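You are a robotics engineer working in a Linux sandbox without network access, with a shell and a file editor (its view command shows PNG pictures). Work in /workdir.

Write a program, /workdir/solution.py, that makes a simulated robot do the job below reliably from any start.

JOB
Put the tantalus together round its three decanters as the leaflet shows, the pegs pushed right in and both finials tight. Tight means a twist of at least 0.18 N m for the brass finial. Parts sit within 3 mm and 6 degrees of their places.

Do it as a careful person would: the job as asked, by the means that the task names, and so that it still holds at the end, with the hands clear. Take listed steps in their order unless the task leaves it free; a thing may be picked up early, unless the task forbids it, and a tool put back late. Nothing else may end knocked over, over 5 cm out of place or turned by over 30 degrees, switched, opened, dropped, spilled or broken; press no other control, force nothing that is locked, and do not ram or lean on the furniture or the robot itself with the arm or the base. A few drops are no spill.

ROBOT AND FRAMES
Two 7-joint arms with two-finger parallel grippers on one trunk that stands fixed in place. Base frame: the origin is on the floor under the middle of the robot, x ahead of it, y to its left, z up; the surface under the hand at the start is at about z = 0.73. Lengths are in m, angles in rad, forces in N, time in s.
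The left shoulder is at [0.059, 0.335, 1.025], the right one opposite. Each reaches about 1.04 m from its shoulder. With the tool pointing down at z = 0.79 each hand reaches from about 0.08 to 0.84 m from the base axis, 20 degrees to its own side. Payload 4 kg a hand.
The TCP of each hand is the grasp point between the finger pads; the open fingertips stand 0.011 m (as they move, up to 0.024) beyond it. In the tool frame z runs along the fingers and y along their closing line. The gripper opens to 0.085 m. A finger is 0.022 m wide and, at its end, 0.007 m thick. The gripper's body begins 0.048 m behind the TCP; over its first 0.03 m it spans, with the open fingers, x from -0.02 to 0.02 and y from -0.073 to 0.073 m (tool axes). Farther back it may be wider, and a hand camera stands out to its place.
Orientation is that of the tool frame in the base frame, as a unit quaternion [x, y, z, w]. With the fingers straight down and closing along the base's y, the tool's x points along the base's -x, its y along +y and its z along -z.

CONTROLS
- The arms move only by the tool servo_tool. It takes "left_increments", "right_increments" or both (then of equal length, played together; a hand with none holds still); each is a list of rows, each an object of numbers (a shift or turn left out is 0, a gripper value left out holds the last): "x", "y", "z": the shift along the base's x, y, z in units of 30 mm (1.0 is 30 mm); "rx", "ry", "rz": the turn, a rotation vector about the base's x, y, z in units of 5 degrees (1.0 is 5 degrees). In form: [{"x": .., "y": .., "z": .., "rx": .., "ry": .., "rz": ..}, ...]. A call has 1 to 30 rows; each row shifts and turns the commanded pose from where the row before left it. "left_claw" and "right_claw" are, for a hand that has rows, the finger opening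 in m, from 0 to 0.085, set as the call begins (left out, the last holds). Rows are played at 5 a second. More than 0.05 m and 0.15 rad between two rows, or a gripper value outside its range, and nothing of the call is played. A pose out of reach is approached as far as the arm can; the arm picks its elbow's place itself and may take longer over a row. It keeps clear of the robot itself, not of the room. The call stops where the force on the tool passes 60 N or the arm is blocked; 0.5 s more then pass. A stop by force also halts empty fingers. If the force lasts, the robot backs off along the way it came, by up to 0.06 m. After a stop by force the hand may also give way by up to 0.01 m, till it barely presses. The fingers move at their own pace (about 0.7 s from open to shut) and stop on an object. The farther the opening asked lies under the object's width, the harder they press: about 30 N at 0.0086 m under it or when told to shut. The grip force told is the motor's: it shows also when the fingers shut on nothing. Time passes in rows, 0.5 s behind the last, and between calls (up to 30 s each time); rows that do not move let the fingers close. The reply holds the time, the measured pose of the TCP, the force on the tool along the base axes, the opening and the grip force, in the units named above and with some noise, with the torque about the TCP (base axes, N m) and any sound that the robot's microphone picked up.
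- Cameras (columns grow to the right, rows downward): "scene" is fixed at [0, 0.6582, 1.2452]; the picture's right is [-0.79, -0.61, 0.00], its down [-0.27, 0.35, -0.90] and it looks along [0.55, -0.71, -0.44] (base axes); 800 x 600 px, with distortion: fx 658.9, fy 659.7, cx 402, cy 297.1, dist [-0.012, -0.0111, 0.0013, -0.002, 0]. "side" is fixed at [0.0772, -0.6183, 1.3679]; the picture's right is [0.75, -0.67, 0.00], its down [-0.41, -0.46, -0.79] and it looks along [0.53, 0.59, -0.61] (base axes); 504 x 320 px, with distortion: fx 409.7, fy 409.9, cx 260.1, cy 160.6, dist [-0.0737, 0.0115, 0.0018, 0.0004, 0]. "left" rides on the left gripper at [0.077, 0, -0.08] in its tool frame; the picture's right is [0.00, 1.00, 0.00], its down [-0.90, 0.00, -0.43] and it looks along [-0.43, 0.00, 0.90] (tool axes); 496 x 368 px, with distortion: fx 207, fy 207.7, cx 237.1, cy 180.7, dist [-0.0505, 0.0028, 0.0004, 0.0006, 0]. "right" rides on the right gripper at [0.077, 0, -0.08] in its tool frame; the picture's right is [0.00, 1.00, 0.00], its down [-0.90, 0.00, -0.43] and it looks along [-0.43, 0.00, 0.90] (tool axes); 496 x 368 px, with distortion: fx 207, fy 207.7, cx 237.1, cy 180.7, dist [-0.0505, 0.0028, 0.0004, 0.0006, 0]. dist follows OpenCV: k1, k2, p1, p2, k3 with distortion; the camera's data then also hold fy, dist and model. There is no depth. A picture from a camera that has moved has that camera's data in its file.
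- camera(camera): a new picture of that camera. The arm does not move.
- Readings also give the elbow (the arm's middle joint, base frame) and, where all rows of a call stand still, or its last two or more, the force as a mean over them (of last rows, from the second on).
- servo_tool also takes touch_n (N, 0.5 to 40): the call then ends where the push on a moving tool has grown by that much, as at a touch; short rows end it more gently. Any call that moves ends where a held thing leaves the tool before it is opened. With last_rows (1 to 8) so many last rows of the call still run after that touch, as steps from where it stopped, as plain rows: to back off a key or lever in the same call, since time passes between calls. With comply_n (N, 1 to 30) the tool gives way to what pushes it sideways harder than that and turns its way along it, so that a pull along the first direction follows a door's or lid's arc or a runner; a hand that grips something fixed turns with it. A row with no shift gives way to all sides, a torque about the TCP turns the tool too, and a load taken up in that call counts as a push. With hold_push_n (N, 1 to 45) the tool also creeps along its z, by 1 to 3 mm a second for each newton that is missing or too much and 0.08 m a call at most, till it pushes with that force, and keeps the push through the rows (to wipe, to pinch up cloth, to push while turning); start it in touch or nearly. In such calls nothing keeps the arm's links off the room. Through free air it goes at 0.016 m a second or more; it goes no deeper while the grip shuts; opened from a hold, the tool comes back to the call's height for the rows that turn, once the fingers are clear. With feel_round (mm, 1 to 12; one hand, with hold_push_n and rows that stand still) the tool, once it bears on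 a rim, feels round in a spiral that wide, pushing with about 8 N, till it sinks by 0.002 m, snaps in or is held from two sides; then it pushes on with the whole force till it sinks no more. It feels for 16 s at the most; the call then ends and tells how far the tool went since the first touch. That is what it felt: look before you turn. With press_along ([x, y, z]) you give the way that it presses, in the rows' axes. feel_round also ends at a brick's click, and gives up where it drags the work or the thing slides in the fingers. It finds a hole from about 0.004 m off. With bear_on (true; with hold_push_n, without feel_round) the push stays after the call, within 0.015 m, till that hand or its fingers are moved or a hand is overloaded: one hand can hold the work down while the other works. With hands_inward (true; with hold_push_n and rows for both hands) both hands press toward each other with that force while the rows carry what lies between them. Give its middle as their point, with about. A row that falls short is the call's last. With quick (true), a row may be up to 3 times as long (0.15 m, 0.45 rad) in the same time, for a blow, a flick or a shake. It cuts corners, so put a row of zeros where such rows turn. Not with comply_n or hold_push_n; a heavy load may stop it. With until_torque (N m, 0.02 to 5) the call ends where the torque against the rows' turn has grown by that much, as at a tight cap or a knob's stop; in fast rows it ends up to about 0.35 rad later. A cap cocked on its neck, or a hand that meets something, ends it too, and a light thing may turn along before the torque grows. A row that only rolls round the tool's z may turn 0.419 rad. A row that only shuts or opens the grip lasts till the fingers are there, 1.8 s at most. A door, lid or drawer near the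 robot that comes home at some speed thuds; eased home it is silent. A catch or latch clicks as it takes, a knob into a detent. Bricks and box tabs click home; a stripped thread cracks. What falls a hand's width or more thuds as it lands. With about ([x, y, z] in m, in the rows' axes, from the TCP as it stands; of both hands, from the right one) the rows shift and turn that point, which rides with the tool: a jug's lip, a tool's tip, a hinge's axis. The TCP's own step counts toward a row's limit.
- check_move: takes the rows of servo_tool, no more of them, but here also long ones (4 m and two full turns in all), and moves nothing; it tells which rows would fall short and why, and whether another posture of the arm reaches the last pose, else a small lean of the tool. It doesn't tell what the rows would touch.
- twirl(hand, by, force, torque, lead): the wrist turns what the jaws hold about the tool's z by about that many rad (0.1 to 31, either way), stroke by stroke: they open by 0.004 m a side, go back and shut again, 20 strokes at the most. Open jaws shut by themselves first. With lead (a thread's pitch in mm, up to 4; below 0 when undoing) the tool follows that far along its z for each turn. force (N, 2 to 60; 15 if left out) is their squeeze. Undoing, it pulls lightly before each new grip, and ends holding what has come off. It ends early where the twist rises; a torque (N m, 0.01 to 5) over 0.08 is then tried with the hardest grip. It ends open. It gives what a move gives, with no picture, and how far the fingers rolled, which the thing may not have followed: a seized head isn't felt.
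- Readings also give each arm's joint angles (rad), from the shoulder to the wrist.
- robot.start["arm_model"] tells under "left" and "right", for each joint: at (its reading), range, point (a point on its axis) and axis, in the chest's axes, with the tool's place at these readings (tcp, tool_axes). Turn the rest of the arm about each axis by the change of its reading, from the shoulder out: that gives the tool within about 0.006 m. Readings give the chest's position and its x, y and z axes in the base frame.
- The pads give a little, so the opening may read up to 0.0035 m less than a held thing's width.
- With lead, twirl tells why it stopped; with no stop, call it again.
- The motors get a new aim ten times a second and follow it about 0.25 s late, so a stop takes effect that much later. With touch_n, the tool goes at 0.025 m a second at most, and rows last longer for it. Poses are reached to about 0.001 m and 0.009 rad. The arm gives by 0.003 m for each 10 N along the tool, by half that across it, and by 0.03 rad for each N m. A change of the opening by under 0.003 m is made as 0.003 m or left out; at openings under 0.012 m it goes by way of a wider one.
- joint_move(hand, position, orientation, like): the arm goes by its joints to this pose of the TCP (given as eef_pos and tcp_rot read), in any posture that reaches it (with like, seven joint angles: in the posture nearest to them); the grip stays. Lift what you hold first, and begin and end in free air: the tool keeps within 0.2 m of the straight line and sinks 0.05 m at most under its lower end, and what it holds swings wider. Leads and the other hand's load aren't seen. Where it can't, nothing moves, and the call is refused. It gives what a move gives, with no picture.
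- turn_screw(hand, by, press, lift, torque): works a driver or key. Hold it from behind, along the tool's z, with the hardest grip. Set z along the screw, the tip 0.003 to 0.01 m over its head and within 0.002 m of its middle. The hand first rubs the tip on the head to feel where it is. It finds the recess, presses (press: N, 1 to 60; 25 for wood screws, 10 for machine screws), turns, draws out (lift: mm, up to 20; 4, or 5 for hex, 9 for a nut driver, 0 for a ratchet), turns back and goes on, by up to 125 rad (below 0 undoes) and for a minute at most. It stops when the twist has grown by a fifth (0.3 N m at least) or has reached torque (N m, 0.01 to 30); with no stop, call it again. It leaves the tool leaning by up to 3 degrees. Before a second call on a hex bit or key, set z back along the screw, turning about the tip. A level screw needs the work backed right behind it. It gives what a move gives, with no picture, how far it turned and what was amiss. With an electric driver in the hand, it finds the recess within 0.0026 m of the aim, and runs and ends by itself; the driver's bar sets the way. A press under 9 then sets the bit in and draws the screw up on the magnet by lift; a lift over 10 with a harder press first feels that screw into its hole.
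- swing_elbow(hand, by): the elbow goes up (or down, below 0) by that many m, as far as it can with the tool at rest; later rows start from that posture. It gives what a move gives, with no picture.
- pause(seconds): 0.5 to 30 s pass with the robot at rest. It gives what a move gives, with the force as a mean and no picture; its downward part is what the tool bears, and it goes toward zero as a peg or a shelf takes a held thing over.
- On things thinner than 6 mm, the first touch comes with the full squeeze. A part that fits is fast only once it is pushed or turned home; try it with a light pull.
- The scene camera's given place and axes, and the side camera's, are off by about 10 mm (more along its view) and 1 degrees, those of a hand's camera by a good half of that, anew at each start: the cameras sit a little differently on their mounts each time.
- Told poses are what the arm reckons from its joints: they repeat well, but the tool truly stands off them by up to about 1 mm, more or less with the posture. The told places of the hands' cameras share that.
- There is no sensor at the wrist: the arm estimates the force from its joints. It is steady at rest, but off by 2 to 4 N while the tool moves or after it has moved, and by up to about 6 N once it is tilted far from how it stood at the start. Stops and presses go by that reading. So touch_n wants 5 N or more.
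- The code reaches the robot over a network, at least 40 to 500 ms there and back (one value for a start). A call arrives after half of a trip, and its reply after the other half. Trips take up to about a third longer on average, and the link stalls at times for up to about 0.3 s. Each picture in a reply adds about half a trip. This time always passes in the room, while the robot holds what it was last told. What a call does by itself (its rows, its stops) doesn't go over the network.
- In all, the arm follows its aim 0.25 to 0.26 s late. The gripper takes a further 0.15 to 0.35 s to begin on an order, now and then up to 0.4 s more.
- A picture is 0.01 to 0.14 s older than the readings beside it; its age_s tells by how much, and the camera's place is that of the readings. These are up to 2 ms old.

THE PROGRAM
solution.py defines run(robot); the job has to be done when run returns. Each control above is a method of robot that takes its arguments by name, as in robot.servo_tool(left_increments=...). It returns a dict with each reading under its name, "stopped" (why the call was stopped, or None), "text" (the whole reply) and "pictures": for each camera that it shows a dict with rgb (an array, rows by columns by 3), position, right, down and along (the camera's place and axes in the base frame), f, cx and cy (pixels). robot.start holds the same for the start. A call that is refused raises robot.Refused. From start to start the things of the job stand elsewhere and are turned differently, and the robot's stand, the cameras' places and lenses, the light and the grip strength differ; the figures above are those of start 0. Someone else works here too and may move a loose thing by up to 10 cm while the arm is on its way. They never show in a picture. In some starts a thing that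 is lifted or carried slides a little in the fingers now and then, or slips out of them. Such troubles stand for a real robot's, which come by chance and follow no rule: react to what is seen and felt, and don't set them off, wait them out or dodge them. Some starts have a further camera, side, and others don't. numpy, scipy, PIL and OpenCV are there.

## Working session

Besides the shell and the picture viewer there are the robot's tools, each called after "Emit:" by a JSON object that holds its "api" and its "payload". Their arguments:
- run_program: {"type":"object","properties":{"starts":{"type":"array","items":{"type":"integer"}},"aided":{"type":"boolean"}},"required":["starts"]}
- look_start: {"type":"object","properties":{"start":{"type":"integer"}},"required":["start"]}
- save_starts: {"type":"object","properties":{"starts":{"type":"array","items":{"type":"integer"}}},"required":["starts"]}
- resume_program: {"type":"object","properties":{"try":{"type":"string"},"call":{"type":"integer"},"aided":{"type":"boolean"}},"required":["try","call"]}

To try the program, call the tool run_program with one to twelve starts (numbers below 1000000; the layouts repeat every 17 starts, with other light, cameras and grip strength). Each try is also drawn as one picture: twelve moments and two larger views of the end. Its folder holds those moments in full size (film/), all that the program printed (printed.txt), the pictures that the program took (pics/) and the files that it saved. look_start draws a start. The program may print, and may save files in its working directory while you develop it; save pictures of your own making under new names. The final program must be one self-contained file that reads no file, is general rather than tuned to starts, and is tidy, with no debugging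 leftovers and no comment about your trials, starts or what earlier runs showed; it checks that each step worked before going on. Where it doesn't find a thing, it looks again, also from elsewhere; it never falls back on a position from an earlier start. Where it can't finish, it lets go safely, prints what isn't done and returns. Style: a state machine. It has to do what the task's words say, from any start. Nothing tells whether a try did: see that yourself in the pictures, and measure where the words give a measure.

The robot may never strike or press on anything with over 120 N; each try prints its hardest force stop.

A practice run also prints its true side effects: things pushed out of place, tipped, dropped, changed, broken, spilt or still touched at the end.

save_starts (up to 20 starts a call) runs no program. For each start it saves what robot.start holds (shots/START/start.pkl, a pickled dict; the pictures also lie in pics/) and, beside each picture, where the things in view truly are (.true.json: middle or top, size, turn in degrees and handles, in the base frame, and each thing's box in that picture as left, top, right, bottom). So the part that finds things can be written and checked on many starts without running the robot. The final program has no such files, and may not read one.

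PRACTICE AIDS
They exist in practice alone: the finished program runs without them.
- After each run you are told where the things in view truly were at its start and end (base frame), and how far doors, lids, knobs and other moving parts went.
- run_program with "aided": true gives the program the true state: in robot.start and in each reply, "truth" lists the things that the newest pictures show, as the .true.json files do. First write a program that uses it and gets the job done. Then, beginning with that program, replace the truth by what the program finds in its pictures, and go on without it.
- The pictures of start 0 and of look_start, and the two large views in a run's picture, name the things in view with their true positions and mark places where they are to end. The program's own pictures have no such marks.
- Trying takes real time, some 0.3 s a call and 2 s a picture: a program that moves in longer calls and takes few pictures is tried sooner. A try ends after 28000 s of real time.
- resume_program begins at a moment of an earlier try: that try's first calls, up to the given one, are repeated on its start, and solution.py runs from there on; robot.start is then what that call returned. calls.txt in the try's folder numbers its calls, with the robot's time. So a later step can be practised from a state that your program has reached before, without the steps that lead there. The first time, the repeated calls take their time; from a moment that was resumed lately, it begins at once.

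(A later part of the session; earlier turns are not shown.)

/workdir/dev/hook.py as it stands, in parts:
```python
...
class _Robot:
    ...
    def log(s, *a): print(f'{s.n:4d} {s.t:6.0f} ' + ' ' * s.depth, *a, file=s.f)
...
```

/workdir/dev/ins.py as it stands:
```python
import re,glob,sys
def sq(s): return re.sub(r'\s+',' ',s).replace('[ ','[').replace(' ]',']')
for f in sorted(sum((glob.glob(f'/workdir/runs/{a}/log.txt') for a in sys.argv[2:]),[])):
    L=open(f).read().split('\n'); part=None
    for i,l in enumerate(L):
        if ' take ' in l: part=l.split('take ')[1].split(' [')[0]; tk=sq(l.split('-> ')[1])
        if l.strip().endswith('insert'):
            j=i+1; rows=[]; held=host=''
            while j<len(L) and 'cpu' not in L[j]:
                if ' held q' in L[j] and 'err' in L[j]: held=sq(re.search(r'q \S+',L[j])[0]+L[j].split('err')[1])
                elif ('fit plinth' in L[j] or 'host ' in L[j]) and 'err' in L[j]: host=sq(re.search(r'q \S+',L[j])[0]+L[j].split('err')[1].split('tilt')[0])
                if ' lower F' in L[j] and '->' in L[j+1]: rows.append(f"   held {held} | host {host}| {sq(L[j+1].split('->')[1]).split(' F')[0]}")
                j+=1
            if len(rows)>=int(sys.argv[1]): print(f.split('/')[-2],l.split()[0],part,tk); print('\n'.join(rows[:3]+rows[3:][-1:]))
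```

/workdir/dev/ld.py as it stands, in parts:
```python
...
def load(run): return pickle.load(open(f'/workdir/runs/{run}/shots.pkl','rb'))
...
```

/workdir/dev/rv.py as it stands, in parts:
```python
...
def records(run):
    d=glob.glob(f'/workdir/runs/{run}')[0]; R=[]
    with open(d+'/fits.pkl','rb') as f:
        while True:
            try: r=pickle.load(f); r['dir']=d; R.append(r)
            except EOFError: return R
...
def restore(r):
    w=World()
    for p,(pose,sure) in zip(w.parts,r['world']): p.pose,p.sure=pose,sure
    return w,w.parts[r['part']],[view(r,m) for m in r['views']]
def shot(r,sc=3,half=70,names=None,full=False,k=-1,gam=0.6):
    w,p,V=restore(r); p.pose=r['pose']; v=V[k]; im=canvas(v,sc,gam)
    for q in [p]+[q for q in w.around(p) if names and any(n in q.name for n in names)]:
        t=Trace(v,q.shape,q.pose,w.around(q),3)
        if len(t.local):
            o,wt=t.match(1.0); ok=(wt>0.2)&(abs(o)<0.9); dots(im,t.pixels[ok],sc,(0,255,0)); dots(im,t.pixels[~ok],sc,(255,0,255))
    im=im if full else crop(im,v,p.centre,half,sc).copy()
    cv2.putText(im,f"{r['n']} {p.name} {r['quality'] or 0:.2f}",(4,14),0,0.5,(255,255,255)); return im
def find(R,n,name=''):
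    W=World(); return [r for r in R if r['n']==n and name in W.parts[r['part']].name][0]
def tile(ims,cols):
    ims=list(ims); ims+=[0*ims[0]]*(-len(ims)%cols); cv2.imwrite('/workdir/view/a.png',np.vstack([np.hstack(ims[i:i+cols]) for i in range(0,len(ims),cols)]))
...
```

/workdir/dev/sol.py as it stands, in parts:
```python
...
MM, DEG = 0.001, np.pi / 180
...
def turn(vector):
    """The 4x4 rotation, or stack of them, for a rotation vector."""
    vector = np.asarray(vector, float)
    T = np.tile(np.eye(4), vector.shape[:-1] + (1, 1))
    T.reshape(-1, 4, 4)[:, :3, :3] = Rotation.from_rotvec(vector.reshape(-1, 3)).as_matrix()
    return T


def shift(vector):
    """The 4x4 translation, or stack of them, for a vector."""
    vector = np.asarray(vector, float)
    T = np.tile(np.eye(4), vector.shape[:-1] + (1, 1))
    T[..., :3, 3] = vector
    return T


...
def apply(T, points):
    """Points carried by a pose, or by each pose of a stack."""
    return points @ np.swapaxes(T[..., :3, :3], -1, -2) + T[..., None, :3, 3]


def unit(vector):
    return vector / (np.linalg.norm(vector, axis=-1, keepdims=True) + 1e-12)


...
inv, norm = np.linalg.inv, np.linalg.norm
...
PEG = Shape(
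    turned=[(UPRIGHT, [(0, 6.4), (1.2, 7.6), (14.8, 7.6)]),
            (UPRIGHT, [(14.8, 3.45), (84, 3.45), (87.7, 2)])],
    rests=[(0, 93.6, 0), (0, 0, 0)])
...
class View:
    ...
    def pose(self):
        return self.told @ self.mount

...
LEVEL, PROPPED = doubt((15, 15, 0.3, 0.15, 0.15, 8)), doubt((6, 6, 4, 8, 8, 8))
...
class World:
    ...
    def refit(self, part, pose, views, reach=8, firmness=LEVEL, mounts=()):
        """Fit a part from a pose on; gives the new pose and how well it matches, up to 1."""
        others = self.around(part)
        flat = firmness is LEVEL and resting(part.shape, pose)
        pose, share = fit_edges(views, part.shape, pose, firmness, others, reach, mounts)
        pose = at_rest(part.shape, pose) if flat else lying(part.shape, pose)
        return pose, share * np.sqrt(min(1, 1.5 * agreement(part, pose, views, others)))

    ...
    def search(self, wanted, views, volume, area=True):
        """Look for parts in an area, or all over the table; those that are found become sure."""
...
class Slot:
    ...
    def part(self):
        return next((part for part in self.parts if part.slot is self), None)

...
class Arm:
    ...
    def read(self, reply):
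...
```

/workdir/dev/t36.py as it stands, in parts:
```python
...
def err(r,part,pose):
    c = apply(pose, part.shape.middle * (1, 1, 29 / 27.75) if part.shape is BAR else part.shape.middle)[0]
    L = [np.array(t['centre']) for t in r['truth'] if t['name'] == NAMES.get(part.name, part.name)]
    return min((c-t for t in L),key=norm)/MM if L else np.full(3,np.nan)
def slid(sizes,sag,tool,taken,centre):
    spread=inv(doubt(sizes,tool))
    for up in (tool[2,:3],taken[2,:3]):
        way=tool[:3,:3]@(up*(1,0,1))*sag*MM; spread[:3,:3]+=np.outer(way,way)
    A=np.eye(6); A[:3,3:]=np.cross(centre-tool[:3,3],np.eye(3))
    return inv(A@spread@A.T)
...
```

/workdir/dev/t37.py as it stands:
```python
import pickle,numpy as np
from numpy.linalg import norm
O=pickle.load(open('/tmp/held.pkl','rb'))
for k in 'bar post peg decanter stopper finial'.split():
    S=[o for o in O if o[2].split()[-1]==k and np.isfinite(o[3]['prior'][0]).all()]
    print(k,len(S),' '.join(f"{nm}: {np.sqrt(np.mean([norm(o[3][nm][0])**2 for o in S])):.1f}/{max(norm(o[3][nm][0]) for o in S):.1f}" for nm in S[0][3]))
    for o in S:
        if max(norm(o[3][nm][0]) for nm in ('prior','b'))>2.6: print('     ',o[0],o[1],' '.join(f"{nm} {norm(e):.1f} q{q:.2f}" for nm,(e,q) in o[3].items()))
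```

```bash
cd /workdir/dev && python3 - <<'E'
from rv import *
ims=[]
for run,n,name in (('021_start15',411,'peg'),('021_start5',427,'peg'),('021_start4',400,'peg'),('021_start2',191,'post')):
    r=find(records(run),n,name)
    ims.append(shot(dict(r,pose=r['prior']),sc=3 if name=='peg' else 2,half=80 if name=='peg' else 120))
tile(ims,2)
E
python3 ins.py 2 '021*' 2>&1 | cut -c1-170 | head -30
```

```text
Traceback (most recent call last):
  File "/workdir/dev/ins.py", line 11, in <module>
    elif ('fit plinth' in L[j] or 'host ' in L[j]) and 'err' in L[j]: host=sq(re.search(r'q \S+',L[j])[0]+L[j].split('err')[1].split('tilt')[0])
                                                                              ~~~~~~~~~~~~~~~~~~~~~~~~^^^
TypeError: 'NoneType' object is not subscriptable
```

View /workdir/view/a.png

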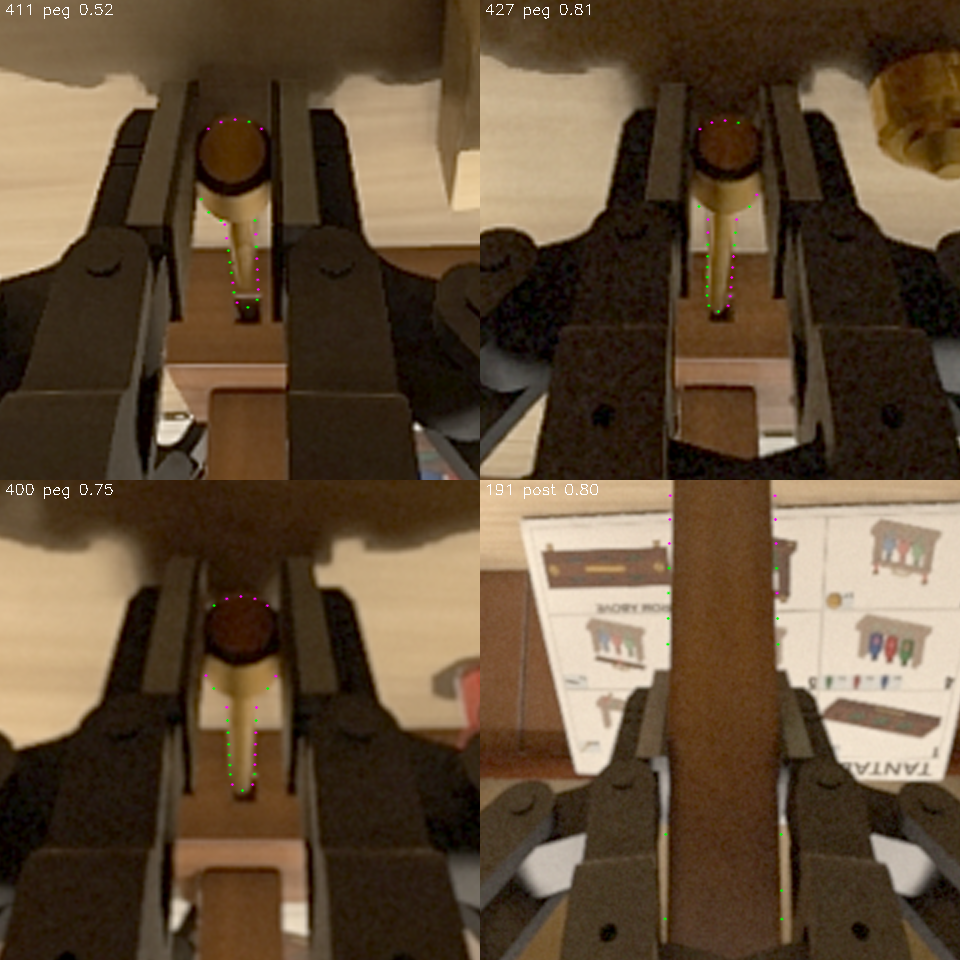

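```bash
cd /workdir/dev && sed -i "s/host=sq(re.search(r'q \\\\S+',L\[j\])\[0\]+/host=sq(/" ins.py && python3 ins.py 2 '021*' 2>&1 | cut -c1-150 | head -40; python3 - <<'E'
from rv import *
r=find(records('021_start15'),411,'peg'); print([t for t in r['truth'] if 'peg' in t['name']])
E
```

```text
021_start2 908 finial right [600. -22. 964. 0. 0. 259.] 
   held q 0.46 [0.1 -0.8 -0.2] tilt 0/0 | host  [-0.2 -0.2 0.4] |  [0.1 0.4 5. -0.1 -0.3 0.]
   held q 0.40 [-0.7 -0.7 -0.7] tilt 0/1 | host  [-0.3 -0.3 0.4] |  [-0.2 0.2 -0.3 -0.1 -0.1 -0.]
021_start5 937 finial left [619. 39. 964. 0. 0. 90.] 
   held q 0.58 [0. 0. 0.1] tilt 0/0 | host  [-0.2 -0.8 0.4] |  [0.4 -0.6 4.9 -0.1 -0.2 -0.3]
   held q 0.58 [-0.5 0.8 0.2] tilt 0/0 | host  [-0.1 -0.7 0.4] |  [-0.1 -0.2 0.1 0.2 -0.2 -0.]
021_start9 155 post right [529. 118. 847. 0. 65. 180.] 
   held q 0.54 [-0.6 0.3 0.7] tilt 0/1 yaw 90.1/90.0 | host  [0.2 0.3 -0.1] |  [0.2 0. 26.6 -0. -0.1 0.2]
   held q 0.60 [-0.8 0.8 0.3] tilt 0/1 yaw 90.1/90.0 | host  [0. 0.2 -0.1] |  [-0. -0.1 26.7 -0.1 -0.1 -0.1]
   held q 0.55 [-0.2 0.4 0.6] tilt 0/0 yaw 90.0/90.0 | host  [0.2 0.1 -0.1] |  [0.5 -0.5 -0.4 0.3 -0.3 0.]
[{'name': 'brass peg', 'centre': [0.593, -0.018, 0.749], 'size': [0.015, 0.015, 0.088], 'yaw': 82.0, 'tilt': 90, 'foot_top_z': [0.739, 0.759]}, {'name': 'brass peg', 'centre': [0.474, -0.259, 0.746], 'size': [0.015, 0.015, 0.088], 'yaw': 81.0, 'tilt': 86, 'foot_top_z': [0.736, 0.757]}]
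```

```bash
cd /workdir/dev && cat > t38.py <<'E'
from t36 import *
def tiperr(r,part,pose):
    if part.shape is not PEG: return err(r,part,pose)
    c=apply(pose,PEG.middle)[0]; t=min([t for t in r['truth'] if 'peg' in t['name']],key=lambda t:norm(c-t['centre']))
    a=(t['yaw']-90)*DEG; ax=np.array([np.cos(a),np.sin(a),0]); ax*=np.sign(ax@pose[:3,2]); e=(90-t['tilt'])*DEG; ax=ax*np.cos(e)-Z*np.sin(e)
    d=apply(pose,Z*0.0877)[0]-(t['centre']+ax*0.04385); return (d-ax*(d@ax))/MM
out=[]
for d in sorted(glob.glob('/workdir/runs/'+sys.argv[1])):
    R=records(d.split('/')[-1]); last=None
    for r in R:
        if r['kind']!='follow' or r['part']==0: continue
        near,far=r['extra']; tool=r['views'][-1][3]
        held=r['views'][-1][4]<0.06 and not np.allclose(near,LEVEL) and np.linalg.eigvalsh(near[:3,:3]).min()>1/(0.7*MM)**2
        if not held: last=r; first=True; continue
        if not first: continue
        first=False
        w,p,V=restore(r); p.pose=r['prior']; taken=last['views'][-1][3]
        c=w.refit(p,p.pose,V,3,near); res={'prior':(tiperr(r,p,p.pose),0),'close':(tiperr(r,p,c[0]),c[1]),'run':(tiperr(r,p,r['pose']),r['quality'])}
        downs=[-tool[:3,:3]@unit(T[2,:3]*(1,0,1)) for T in (tool,taken)]
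        downs=[downs[0]] if downs[0]@downs[1]>0.9 else [*downs,unit(sum(downs))]
        for nm,S in (('m1',(0.6,0.3,0.6,0.3,1,0.3)),('m2',(0.6,0.4,0.6,0.7,2,0.7))):
            F=slid(S,0.7,tool,taken,p.centre)
            fits=[(w.refit(p,shift(dn*s*MM)@p.pose,V,3,F),s) for s in (0,2,4,6) for dn in downs[:1+9*(s>0)]]
            (pose,q),s=max(fits,key=lambda f:f[0][1]-0.02*f[1]); res[nm]=(tiperr(r,p,pose),q)
            res[nm+'0']=(tiperr(r,p,fits[0][0][0]),fits[0][0][1])
        out.append((d[-11:],r['n'],p.name,res))
pickle.dump(out,open('/tmp/held.pkl','wb'))
E
python3 t38.py '021*' && sed -i "s/('prior','b')/('prior','m1','m2')/" t37.py && python3 t37.py
```

```text
bar 11 prior: 2.1/4.8 close: 1.9/4.7 run: 1.9/4.7 m1: 2.0/4.5 m10: 1.8/4.5 m2: 1.9/4.5 m20: 1.8/4.5
      /021_start2 91 prior 4.4 q0.00 close 3.6 q0.65 run 3.6 q0.65 m1 2.8 q0.65 m10 2.8 q0.65 m2 3.0 q0.67 m20 3.0 q0.67
      /021_start4 128 prior 4.8 q0.00 close 4.7 q0.49 run 4.7 q0.49 m1 4.5 q0.54 m10 4.5 q0.54 m2 4.5 q0.54 m20 4.5 q0.54
post 19 prior: 2.0/6.3 close: 1.8/5.7 run: 1.8/7.1 m1: 1.1/2.5 m10: 1.6/4.6 m2: 0.9/1.4 m20: 1.6/4.4
      021_start15 163 prior 6.3 q0.00 close 5.7 q0.69 run 1.0 q0.96 m1 0.7 q0.98 m10 4.6 q0.78 m2 0.6 q1.00 m20 4.4 q0.82
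      /021_start2 191 prior 4.7 q0.00 close 4.3 q0.67 run 7.1 q0.80 m1 2.5 q0.83 m10 3.6 q0.77 m2 0.6 q0.88 m20 3.6 q0.73
peg 12 prior: 2.2/6.4 close: 2.0/6.2 run: 2.5/6.2 m1: 1.6/4.7 m10: 1.6/4.7 m2: 1.8/4.8 m20: 1.9/6.0
      021_start15 411 prior 6.4 q0.00 close 6.2 q0.52 run 6.2 q0.52 m1 4.7 q0.60 m10 4.7 q0.60 m2 4.8 q0.54 m20 6.0 q0.43
      /021_start5 427 prior 1.5 q0.00 close 1.0 q0.51 run 4.2 q0.81 m1 0.8 q0.60 m10 0.8 q0.60 m2 3.0 q0.69 m20 0.8 q0.58
decanter 23 prior: 1.9/5.6 close: 1.9/5.6 run: 1.4/3.3 m1: 1.2/2.4 m10: 1.9/6.7 m2: 1.1/2.4 m20: 1.9/6.6
      /021_start4 619 prior 5.6 q0.00 close 5.6 q0.38 run 3.3 q0.80 m1 2.4 q0.74 m10 6.7 q0.47 m2 2.4 q0.76 m20 6.6 q0.46
      /021_start5 536 prior 3.9 q0.00 close 3.9 q0.45 run 1.4 q0.88 m1 1.3 q0.82 m10 3.7 q0.46 m2 1.3 q0.85 m20 3.7 q0.51
stopper 24 prior: 1.0/1.6 close: 1.0/1.6 run: 1.7/6.1 m1: 1.7/4.3 m10: 1.0/1.7 m2: 2.2/6.0 m20: 1.0/1.8
      021_start14 405 prior 1.6 q0.00 close 1.6 q0.71 run 1.6 q0.71 m1 1.3 q0.76 m10 1.3 q0.76 m2 6.0 q0.90 m20 1.2 q0.78
      /021_start5 280 prior 1.4 q0.00 close 1.4 q0.38 run 2.7 q0.78 m1 4.3 q0.76 m10 0.6 q0.62 m2 4.3 q0.75 m20 0.7 q0.65
      /021_start5 306 prior 0.5 q0.00 close 0.5 q0.68 run 0.5 q0.68 m1 4.2 q0.81 m10 0.4 q0.72 m2 0.4 q0.72 m20 0.4 q0.72
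      /021_start9 707 prior 1.2 q0.00 close 1.2 q0.60 run 1.2 q0.60 m1 1.4 q0.84 m10 1.4 q0.84 m2 5.6 q0.84 m20 1.4 q0.75
finial 16 prior: 0.7/1.4 close: 0.7/1.2 run: 1.2/3.0 m1: 0.9/2.5 m10: 0.7/1.2 m2: 1.2/3.6 m20: 0.7/1.2
      021_start14 507 prior 0.4 q0.00 close 0.8 q0.52 run 0.8 q0.52 m1 2.5 q0.58 m10 1.0 q0.51 m2 3.6 q0.61 m20 0.7 q0.49
```

```bash
cd /workdir/dev && python3 - <<'E'
s=open('t38.py').read()
i=s.index("        for nm,S in (('m1'"); j=s.index("        out.append(")
s=s[:i]+'''        if norm(res['prior'][0])>2: continue
        res={}
        for nm,S in (('m0',(0.3,0.3,0.3,0.3,0.5,0.3)),('m1',(0.6,0.3,0.6,0.3,1,0.3))):
            F=slid(S,0.7,tool,taken,p.centre); res[nm]=[]
            for s in (-4.5,-3,-1.5,0,1.5,3,4.5,6):
                pose,q=w.refit(p,shift(downs[0]*s*MM)@p.pose,V,3,F); res[nm].append((norm(tiperr(r,p,pose)),q))
'''+s[j:]
open('t39.py','w').write(s.replace('held.pkl','held2.pkl'))
E
python3 t39.py '021*' && cat > t40.py <<'E'
import pickle,numpy as np
np.set_printoptions(precision=2,suppress=True,linewidth=200)
O=pickle.load(open('/tmp/held2.pkl','rb'))
for k in 'bar post peg decanter stopper finial'.split():
  for nm in ('m0','m1'):
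    A=np.array([o[3][nm] for o in O if o[2].split()[-1]==k]); A=A[np.isfinite(A).all((1,2))]; row=[]
    for pen in (0.05,0.1,0.15,0.2,0.25):
        P=np.array([0,1,1,1,1])*pen+0.01*np.arange(5)
        e=[np.take_along_axis(B[...,0],(B[...,1]-P).argmax(1)[:,None],1) for B in (A[:,3:],A[:,:5])]
        row.append(f'{pen}: {(e[0]>2.2).sum()}/{(e[1]>2.2).sum()}')
    print(k,nm,len(A),A[...,1].mean(0),' '.join(row))
E
python3 t40.py
```

```text
bar m0 9 [0.6  0.62 0.61 0.61 0.6  0.61 0.51 0.45] 0.05: 0/8 0.1: 0/8 0.15: 0/8 0.2: 0/8 0.25: 0/9
bar m1 9 [0.63 0.63 0.64 0.62 0.63 0.62 0.52 0.47] 0.05: 1/8 0.1: 0/8 0.15: 0/9 0.2: 0/9 0.25: 0/9
post m0 17 [0.61 0.65 0.68 0.73 0.74 0.63 0.57 0.54] 0.05: 0/4 0.1: 0/8 0.15: 0/10 0.2: 0/11 0.25: 0/12
post m1 17 [0.61 0.65 0.7  0.72 0.73 0.64 0.57 0.52] 0.05: 0/4 0.1: 0/6 0.15: 0/10 0.2: 0/11 0.25: 0/11
peg m0 11 [0.57 0.66 0.76 0.76 0.73 0.74 0.6  0.55] 0.05: 1/1 0.1: 0/3 0.15: 0/3 0.2: 0/4 0.25: 0/7
peg m1 11 [0.55 0.69 0.76 0.75 0.73 0.73 0.59 0.57] 0.05: 0/1 0.1: 0/1 0.15: 0/3 0.2: 0/5 0.25: 0/6
decanter m0 20 [0.64 0.74 0.75 0.75 0.69 0.63 0.57 0.55] 0.05: 0/3 0.1: 0/5 0.15: 0/9 0.2: 0/12 0.25: 0/14
decanter m1 20 [0.66 0.76 0.75 0.75 0.69 0.66 0.58 0.56] 0.05: 0/5 0.1: 0/7 0.15: 0/8 0.2: 0/15 0.25: 0/15
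stopper m0 24 [0.57 0.7  0.72 0.72 0.69 0.63 0.61 0.57] 0.05: 1/5 0.1: 1/8 0.15: 0/9 0.2: 0/10 0.25: 0/11
stopper m1 24 [0.6  0.7  0.71 0.72 0.68 0.65 0.62 0.59] 0.05: 2/7 0.1: 2/9 0.15: 0/12 0.2: 0/14 0.25: 0/16
finial m0 16 [0.42 0.58 0.6  0.62 0.55 0.49 0.38 0.32] 0.05: 0/0 0.1: 0/0 0.15: 0/0 0.2: 0/0 0.25: 0/0
finial m1 16 [0.44 0.6  0.61 0.62 0.55 0.47 0.41 0.35] 0.05: 1/5 0.1: 0/5 0.15: 0/6 0.2: 0/6 0.25: 0/9
```

```bash
cd /workdir/dev && python3 - <<'E'
s=open('t38.py').read()
i=s.index("        for nm,S in (('m1'"); j=s.index("        out.append(")
s=s[:i]+'''        if p.shape is not PEG: continue
        F=slid((0.4,0.4,0.4,0.6,0.5,0.6),0.5,tool,taken,p.centre); g=apply(tool,Z*0.015)[0]; ax=unit(np.cross(p.centre-g,-Z)); row=[]
        for s,a in ((0,0),(0,-2),(0,2),(0,4),(2,0),(4,0),(2,2),(4,2),(2,4)):
            pose,q=w.refit(p,shift(downs[0]*s*MM+g)@turn(ax*a*DEG)@shift(-g)@p.pose,V,3,F); row.append(f'{norm(tiperr(r,p,pose)):.1f}/{q:.2f}')
        print(d[-3:],r['n'],tiperr(r,p,p.pose).round(1),' '.join(row))
'''+s[j:]
open('t41.py','w').write(s.replace('held.pkl','held3.pkl'))
E
python3 t41.py '021*'; awk '$1>=388 && $1<=411' ../runs/021_start15/log.txt | sed 's/ twist.*//' | cut -c1-170
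```

```text
t14 438 [ 0.  -0.6 -0.2] 0.7/0.59 2.9/0.54 3.3/0.60 5.8/0.65 0.8/0.64 2.9/0.51 3.6/0.60 6.5/0.42 6.0/0.62
t14 543 [ 0.  -0.8  1.2] 1.3/0.89 4.2/0.75 1.3/0.78 3.9/0.80 1.1/0.85 3.2/0.67 1.9/0.89 6.1/0.62 4.4/0.72
t15 285 [-0.2 -1.3  1. ] 1.3/0.67 4.5/0.50 2.3/0.66 4.0/0.64 1.1/0.51 2.7/0.62 2.4/0.65 6.3/0.58 4.4/0.59
t15 411 [0.5 0.1 6.4] 6.2/0.50 9.3/0.48 2.9/0.58 0.6/0.52 5.5/0.46 2.9/0.45 2.7/0.52 0.9/0.43 0.7/0.54
rt2 281 [-0.  -0.   0.9] 1.1/0.73 4.2/0.62 1.4/0.80 4.1/0.75 0.8/0.65 2.1/0.54 1.7/0.67 4.6/0.46 4.6/0.60
rt2 416 [-0.  -0.3  0.8] 0.8/1.00 4.2/0.81 2.2/0.92 4.6/0.87 0.8/0.96 3.3/0.63 2.5/0.83 5.9/0.60 4.8/0.82
rt4 296 [-0.   0.5  1.1] 0.8/0.79 3.0/0.62 2.9/0.83 4.9/0.75 0.8/0.73 0.9/0.69 3.0/0.75 3.2/0.71 5.0/0.75
rt4 400 [-0.1  0.7 -0.1] 0.1/0.63 2.8/0.54 3.1/0.58 5.2/0.67 1.0/0.62 4.0/0.50 3.9/0.62 5.9/0.54 6.4/0.58
rt5 340 [-0.  -0.1  0.8] 1.0/0.73 4.1/0.67 1.5/0.83 4.5/0.88 0.6/0.77 1.8/0.70 2.9/0.78 4.7/0.71 5.4/0.80
rt5 427 [-0.   1.5  0.3] 0.7/0.61 3.0/0.57 3.8/0.75 6.2/0.73 1.3/0.62 4.1/0.56 4.2/0.79 4.6/0.63 6.9/0.74
rt9 357 [ 0.  -0.3  0.7] 1.0/0.81 3.9/0.71 1.5/0.73 4.5/0.71 0.5/0.69 2.7/0.69 2.9/0.72 5.5/0.64 7.3/0.44
rt9 452 [-0.   1.4  0. ] 0.9/0.92 3.6/0.81 1.9/0.88 4.9/0.83 0.8/0.85 4.3/0.69 2.1/0.83 6.9/0.62 5.2/0.74
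 388    694   go r [ 430 -471 1050    0    0  280] n2 4s
 389    694   take peg left [ 386. -188.  761.    0.  -20.   -1.] -> [ 489. -262.  764.   -0.  -20.   -9.] 
 391    699    go l [ 367 -188  812    0  -20    0] n2 6s
 392    699    fit peg q 0.98 x1 d [ 2.2 -0.5 -0.   0.   0.   0.1] err [ 2.  -1.   0.7] tilt 90/90
 397    708    fit peg q 0.91 x2 d [ 0.3  0.1 -0.   0.   0.  -0. ] err [ 2.2 -0.9  0.7] tilt 90/90
 403    718    -> w 15.2 F [-0.6 -2.4 -0.6]
 405    721   go l [ 428 -252  762    0  -20   -9] n3 3s
 406    721   fit plinth q 0.89 x1 d [ 3.7 -0.4  0.   0.   0.  -0.1] err [ 4.7 -1.8 -0.1] tilt 0/0 yaw -98.8/-99.0
 406    721   back_up 
 408    727    go r [ 645 -330  809  -34   -9  163] n2 6s
 410    732    -> [ 634 -297  765  -34  -10  162] F [0.9 0.3 1.9]
 410    732   feed 
 410    732    line_up 
 411    732     fit peg held q 0.52 x1 d [-0.1  0.  -0.2  0.   0.1  0. ] err [ 2.  -0.2  3.1] tilt 90/86
 411    732     fit plinth q 0.92 x1 d [ 0.2  0.2  0.   0.   0.  -0.1] err [ 4.9 -1.6 -0.1] tilt 0/0 yaw -98.9/-99.0
```

```bash
cd /workdir && for s in 2 4 9; do grep -B5 "SETBACK" runs/021_start$s/log.txt | grep -v SWING | sed 's/ twist.*//' | cut -c1-170; echo; done; grep -h SWING runs/021_start4/log.txt | head -8 | cut -c1-200
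```

```text
 814   1218  STOPPERS cpu 65
 814   1218  BAR cpu 65
 815   1218   take bar right [ 623. -574.  789.    0.   20.  240.] -> [ 576. -151.  982.    0.   20.  259.] 
 817   1223    go r [ 614 -591  841    0   20  240] n3 5s
 818   1223    fit bar q 0.07 x1 d [-1.1  0.6  0.   0.   0.   0.3] err [58.5 49.6  0. ] tilt 0/0 yaw 60.4/65.0
 818   1223   SETBACK the bar is not where it was

  72    108  MAKE_ROOM cpu 24
  74    130   go l [ 429  470 1049    0    0   80] n2 22s
  75    130   take bar right [795. -29. 789.  28.  -0. 269.] -> [ 627. -536.  789.   28.   -0.  150.] stop
  77    135    go r [769 -28 838  28   0 270] n2 4s
  78    135    fit bar q 0.35 x1 d [12.6  4.1  0.   0.   0.   3.4] err [-9.9 68.3  0. ] tilt 0/0 yaw 92.9/-90.0
  78    135   SETBACK the bar is not where it was
--
 481    761     -> [ 0.5  0.3 -0.1 -0.1  0.3 -0.2] F [-0.3  0.4 -3.1]
 482    761    fit red decanter held q 0.57 x1 d [-0. -0. -0.  0. -0. -0.] err [-1.1  1.  -0.6] tilt 0/0
 485    764   measure 
 485    764    fit red decanter q 0.32 x1 d [ 0.4  0.4 -0.  -0.1  0.3  0. ] err [-1.3  0.6  0. ] tilt 0/0
 485    764    -> out inf
 485    764   SETBACK the red decanter is not in its place

  75    129  MAKE_ROOM cpu 27
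  77    151   go l [ 430  470 1051    0    0   80] n2 22s
  78    151   take bar right [650.  -2. 790.   0.   0. 271.] -> [ 490. -465.  790.    0.    0.  180.] stop
  80    156    go r [650  -2 845   0   0 271] n2 5s
  81    156    fit bar q 0.30 x1 d [ 0.4 -0.2  0.   0.   0.   0.1] err [  0.6 -65.2   0. ] tilt 0/0 yaw 91.1/-89.0
  81    156   SETBACK the bar is not where it was

   1      2   SWING right [-0.25, 0.57, -0.87, 1.51, 0.45, 1.27, 2.46] -> [0.13, 0.44, -0.23, 1.52, 0.1, 1.19, 2.76] elbow [0.236, -0.313, 1.407] None
   4      8   SWING left [-0.54, 0.48, -1.05, 1.59, 0.43, 1.32, 2.58] -> [-0.1, 0.31, -0.33, 1.61, 0.11, 1.24, 2.89] elbow [0.187, 0.348, 1.426] None
  23     27   SWING left [0.7, 0.48, 0.6, 1.38, -0.27, 1.36, -1.49] -> [0.61, 0.46, 0.44, 1.38, -0.2, 1.35, -1.56] elbow [0.22, 0.226, 1.4] None
  44     63    SWING right [0.77, 0.5, 0.71, 1.38, -0.32, 1.38, -1.45] -> [0.71, 0.48, 0.61, 1.38, -0.27, 1.36, -1.5] elbow [0.215, -0.205, 1.395] None
 178    289    SWING right [1.64, 1.52, 1.28, 1.59, 0.3, 0.11, -1.86] -> [1.14, 1.1, 0.23, 1.57, 1.83, 0.94, -2.72] elbow [0.222, 0.009, 1.215] None
 194    313   SWING right [-0.28, 1.13, -0.7, 0.99, 0.67, 1.23, -0.56] -> [-0.08, 1.03, -0.16, 1.01, 0.15, 1.12, -0.3] elbow [0.42, -0.364, 1.241] None
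 208    333    SWING right [-0.52, 1.11, -0.62, 0.91, 0.59, 1.26, 2.11] -> [-0.34, 1.03, -0.09, 0.92, 0.09, 1.19, 2.35] elbow [0.399, -0.454, 1.241] None
 222    356   SWING right [0.29, 1.04, 0.84, 1.42, -0.61, 0.65, -0.48] -> [0.05, 0.92, 0.36, 1.41, 0.11, 0.57, -1.0] elbow [0.397, -0.318, 1.276] None
```

```bash
cd /workdir/dev && cat > qs.py <<'E'
import re,glob,sys,numpy as np
Q={}
for d in sorted(glob.glob('/workdir/runs/'+sys.argv[1])):
    L=open(d+'/log.txt').read().split('\n')
    for i,l in enumerate(L):
        m=re.search(r'fit (.*?)( held)? q ([\d.]+) x(\d) d \[(.*?)\] err \[(.*?)\]',l)
        if m and not m[2]:
            e=np.linalg.norm(list(map(float,m[6].split())))
            Q.setdefault((m[1].split()[-1],'measure' if '-> out' in L[i+1] else 'spot','right' if e<8 else 'WRONG'),[]).append((float(m[3]),e))
for k in sorted(Q): q=sorted(a for a,_ in Q[k]); print(*k,len(q),q[:5] if k[2]=='right' else q[-8:],np.median(q).round(2),'err',np.percentile([e for _,e in Q[k]],(50,90,100)).round(1))
E
python3 qs.py '021*'
```

```text
bar measure right 5 [0.64, 0.65, 0.67, 0.71, 0.74] 0.67 err [0.9 1.6 1.9]
bar spot WRONG 3 [0.07, 0.3, 0.35] 0.3 err [69.  75.2 76.7]
bar spot right 28 [0.57, 0.58, 0.58, 0.59, 0.6] 0.67 err [0.5 1.  1.1]
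decanter measure right 19 [0.32, 0.39, 0.45, 0.55, 0.6] 0.71 err [1.  2.1 2.2]
decanter spot right 51 [0.35, 0.38, 0.42, 0.53, 0.55] 0.8 err [1.1 1.8 2.8]
finial measure right 26 [0.41, 0.47, 0.53, 0.55, 0.61] 0.74 err [1.7 3.6 4.1]
finial spot right 45 [0.51, 0.52, 0.56, 0.61, 0.61] 0.74 err [0.6 1.6 6.9]
peg measure WRONG 1 [1.0] 1.0 err [9.1 9.1 9.1]
peg measure right 30 [0.38, 0.44, 0.52, 0.61, 0.61] 0.77 err [1.4 2.9 4.3]
peg spot right 26 [0.75, 0.79, 0.82, 0.82, 0.84] 0.89 err [1.5 2.  2.5]
plinth spot right 133 [0.75, 0.77, 0.82, 0.82, 0.82] 0.95 err [1.  2.1 5.5]
post measure right 12 [0.83, 0.83, 0.84, 0.89, 0.9] 0.9 err [1.1 1.5 1.7]
post spot WRONG 3 [0.42, 0.45, 0.52] 0.45 err [265.2 265.6 265.7]
post spot right 45 [0.44, 0.57, 0.68, 0.68, 0.69] 0.8 err [0.6 1.1 1.3]
stopper measure right 16 [0.45, 0.5, 0.53, 0.54, 0.58] 0.72 err [0.9 3.3 3.6]
stopper spot WRONG 19 [0.51, 0.55, 0.55, 0.56, 0.65, 0.66, 0.69, 0.7] 0.49 err [ 25.9 133.1 133.8]
stopper spot right 55 [0.45, 0.51, 0.51, 0.56, 0.56] 0.77 err [0.7 1.9 2.5]
```

```bash
cd /workdir && grep -B1 -H -- "-> out" runs/021*/log.txt | grep -A1 "fit peg" | grep -v '^--' | sed -E 's/runs.021_//; s/.log.txt.//; s/ +/ /g; s/ tilt.*//' | paste - - | sed -E 's/\tstart.*->//' | cut -c1-140; grep -B12 -A3 "blocked" runs/021_start14/log.txt | cut -c1-150
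```

```text
start14 459 697 fit peg q 0.76 x1 d [ 0.3 0.4 0.3 -0. 0.1 -0. ] err [-0.9 0.6 0.8] out 16.1
start14 484 739 fit peg q 0.78 x1 d [ 0.1 1. -0. -0. 0. -0.2] err [-0.9 0.6 0.5] out -0.1
start14 575 868 fit peg q 0.61 x1 d [-0.1 -0.9 -0.5 0. -0. -0. ] err [-0.2 -1.8 0. ] out 15.7
start14 600 911 fit peg q 1.00 x1 d [-8.2 -0.3 -2.2 0. -2. 0.4] err [-8.9 -1. -1.7] out 8.2
start14 624 952 fit peg q 0.83 x1 d [-0.6 0.1 -0.4 -0. -0.1 -0.1] err [-0. -0.8 0.1] out 0.6
start15 304 544 fit peg q 0.83 x1 d [0.4 4. 0. 0. 0.2 3.6] err [2.1 1.9 0.5] out 16.5
start15 328 591 fit peg q 0.88 x1 d [-0.3 0.2 -0.2 -0. -0. 0. ] err [ 0.7 -0.7 0.3] out 0.3
start15 494 869 fit peg q 0.71 x1 d [ 0.1 0.5 -0.3 -0. -0. 0.3] err [3.3 0.2 0.2] out 16.8
start15 519 917 fit peg q 0.82 x1 d [ 0. -0.9 0.3 0. 0.1 0.2] err [ 0.4 -1.1 0.8] out 0.5
start2 315 468 fit peg q 0.65 x1 d [ 1.7 -0.6 1.1 0. 0.3 -0.2] err [-1.3 -0.6 1.6] out 15.4
start2 334 500 fit peg q 0.78 x1 d [ 0.2 0.4 0.2 0. 0. -0.1] err [-0.2 -0.1 0.7] out -0.2
start2 462 683 fit peg q 0.65 x1 d [1. 0.8 0.3 0. 0. 0.2] err [-0.9 1.2 0.8] out 15.0
start2 486 722 fit peg q 0.83 x1 d [-0.2 -1. 0.1 -0. -0. 0.3] err [-0.2 -0.3 0.6] out 0.0
start4 318 509 fit peg q 0.62 x1 d [ 0.1 -0.4 0.1 -0. 0.1 -0.2] err [0.4 0.7 0.6] out 17.9
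start4 345 554 fit peg q 0.82 x1 d [-0.1 -0.2 -0. -0. 0. -0. ] err [-1.7 0.6 0.5] out 0.1
start4 429 675 fit peg q 0.38 x1 d [ 2.3 -0.5 1.3 -0. 0.3 -0.1] err [-3.8 0.7 1.8] out 13.8
start4 452 713 fit peg q 0.78 x1 d [ 0.3 0.1 -0.6 0. -0.2 0.3] err [-0.1 1.8 -0.1] out -0.3
start41093 2048 fit peg q 0.44 x4 d [ 1.7 -0.2 -0.4 -0. 0. 0. ] err [1. 0.5 0.1] out -1.6
start41093 2048 fit peg q 0.69 x4 d [ 1.6 0.4 -1.3 0. -0.2 -0.2] err [ 1.4 0.5 -0.8] out -1.9
start5 375 548 fit peg q 0.75 x1 d [ 2.6 -0.1 1.9 -0. 0.4 0.1] err [-2.6 -0.5 2.4] out 13.5
start5 394 580 fit peg q 0.94 x1 d [-0.4 1.7 -0.1 -0. 0.1 1.3] err [-1.1 1.8 0.4] out 0.4
start5 489 710 fit peg q 0.92 x1 d [-0.6 -1.6 -1.3 0. -0.9 0.7] err [ 0.5 -0.4 -0.8] out 19.2
start5 515 754 fit peg q 0.83 x1 d [-0.1 -0.9 -0.2 0. -0. 0.2] err [ 0.1 -0.6 0.3] out 0.1
start51046 1903 fit peg q 0.61 x2 d [ 2.3 -0. 0.3 0. -0. -0.1] err [ 2.3 -0.2 0.8] out -1.9
start51046 1903 fit peg q 0.79 x2 d [ 1.6 0.5 -0.1 0. -0. -0.2] err [1.3 0.2 0.4] out -1.4
start9 396 659 fit peg q 0.83 x1 d [-1.2 0.8 -1. 0. -0.2 -0. ] err [ 2.4 0. -0.5] out 20.2
start9 420 704 fit peg q 0.71 x1 d [ 0.2 0.8 0.2 -0. 0. -0.3] err [0.9 0.2 0.7] out 1.0
start9 480 807 fit peg q 0.72 x1 d [-0. -0.5 -0. -0. 0. 0.2] err [-0.2 -0.4 0.5] out 15.6
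start9 502 848 fit peg q 0.72 x1 d [-0.7 -0.5 -0.6 0. -0.1 0.2] err [-0.2 -0.2 -0.1] out 0.7
start91029 2078 fit peg q 0.52 x2 d [ 1. -0.1 -2. 0. -0.5 -0.1] err [ 1.5 -0.2 -1.5] out 0.0
start91029 2078 fit peg q 0.81 x2 d [ 0.9 0.5 0.3 -0. 0. -0.1] err [1.1 0.5 0.8] out -0.1
 607    922         l [ 5.7  0.  -0.1] F [ 2.2  0.5 -0. ] | r [0. 0. 0.] F [-2.4  0.5 -1.6]
 608    924         l [ 5.9 -0.2 -0.2] F [ 0.3 -0.5 -0.3] | r [0. 0. 0.] F [-2.4  0.4 -1.6]
 609    926         l [ 3.1 -0.7 -0.5] F [-4.7  0.7  0.8] | r [ 0.6 -0.5  0.4] F [-1.2  0.7 -1.2]
 610    928         l [ 1.6 -0.2  0.2] F [-9.7 -0.1  0.3] | r [1.5 0.5 0.3] F [ 4.6  0.6 -0.9]
 611    930         l [ 1.  -0.3  0.3] F [-12.7  -1.6   0.8] | r [ 0.9 -0.1  0.3] F [ 7.4  0.3 -1.1]
 612    931         l [ 0.   0.2 -0.1] F [-17.   -0.9   1.9] | r [-0.2 -0.1  0.1] F [13.1  1.5 -2.2]
 613    933         l [0.  0.2 0.1] F [-19.7  -2.4   1.1] | r [ 0.   0.  -0.1] F [15.4  1.6 -2.3]
 614    935         l [ 0.  -0.2 -0.1] F [-25.2  -1.8   2.6] | r [-0.1 -0.2  0. ] F [19.2  2.6 -0.8]
 615    937         l [0.2 0.1 0.1] F [-29.1  -1.3   3.8] | r [0.1 0.1 0.1] F [21.2  2.2 -1.1]
 616    939         l [ 1.2 -0.1 -0.2] F [-31.4  -3.2   2.3] | r [ 1.  -0.2  0. ] F [23.8  1.3 -0.6]
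 617    940         l [ 0.8 -0.2 -0.1] F [-33.   -4.    1.9] | r [ 0.8  0.2 -0.1] F [24.7  1.5  1.2]
 618    942         l [0.4 0.5 0.1] F [-33.8  -5.5   0.6] | r [ 0.2 -0.3 -0.1] F [25.9  4.7  3.4]
 619    944     STOPPED stopped in row 6 (right hand): the arm was blocked; the commanded pose is now the measured one
 620    946         l [-8.8  1.5 -0.3] F [ 1.4  0.1 -0.1] | r [-3.6 -0.8 -0.1] F [ 3.6 -0.8  0.9]
 620    946     -> gone 13.8 True
 624    952    measure 
```

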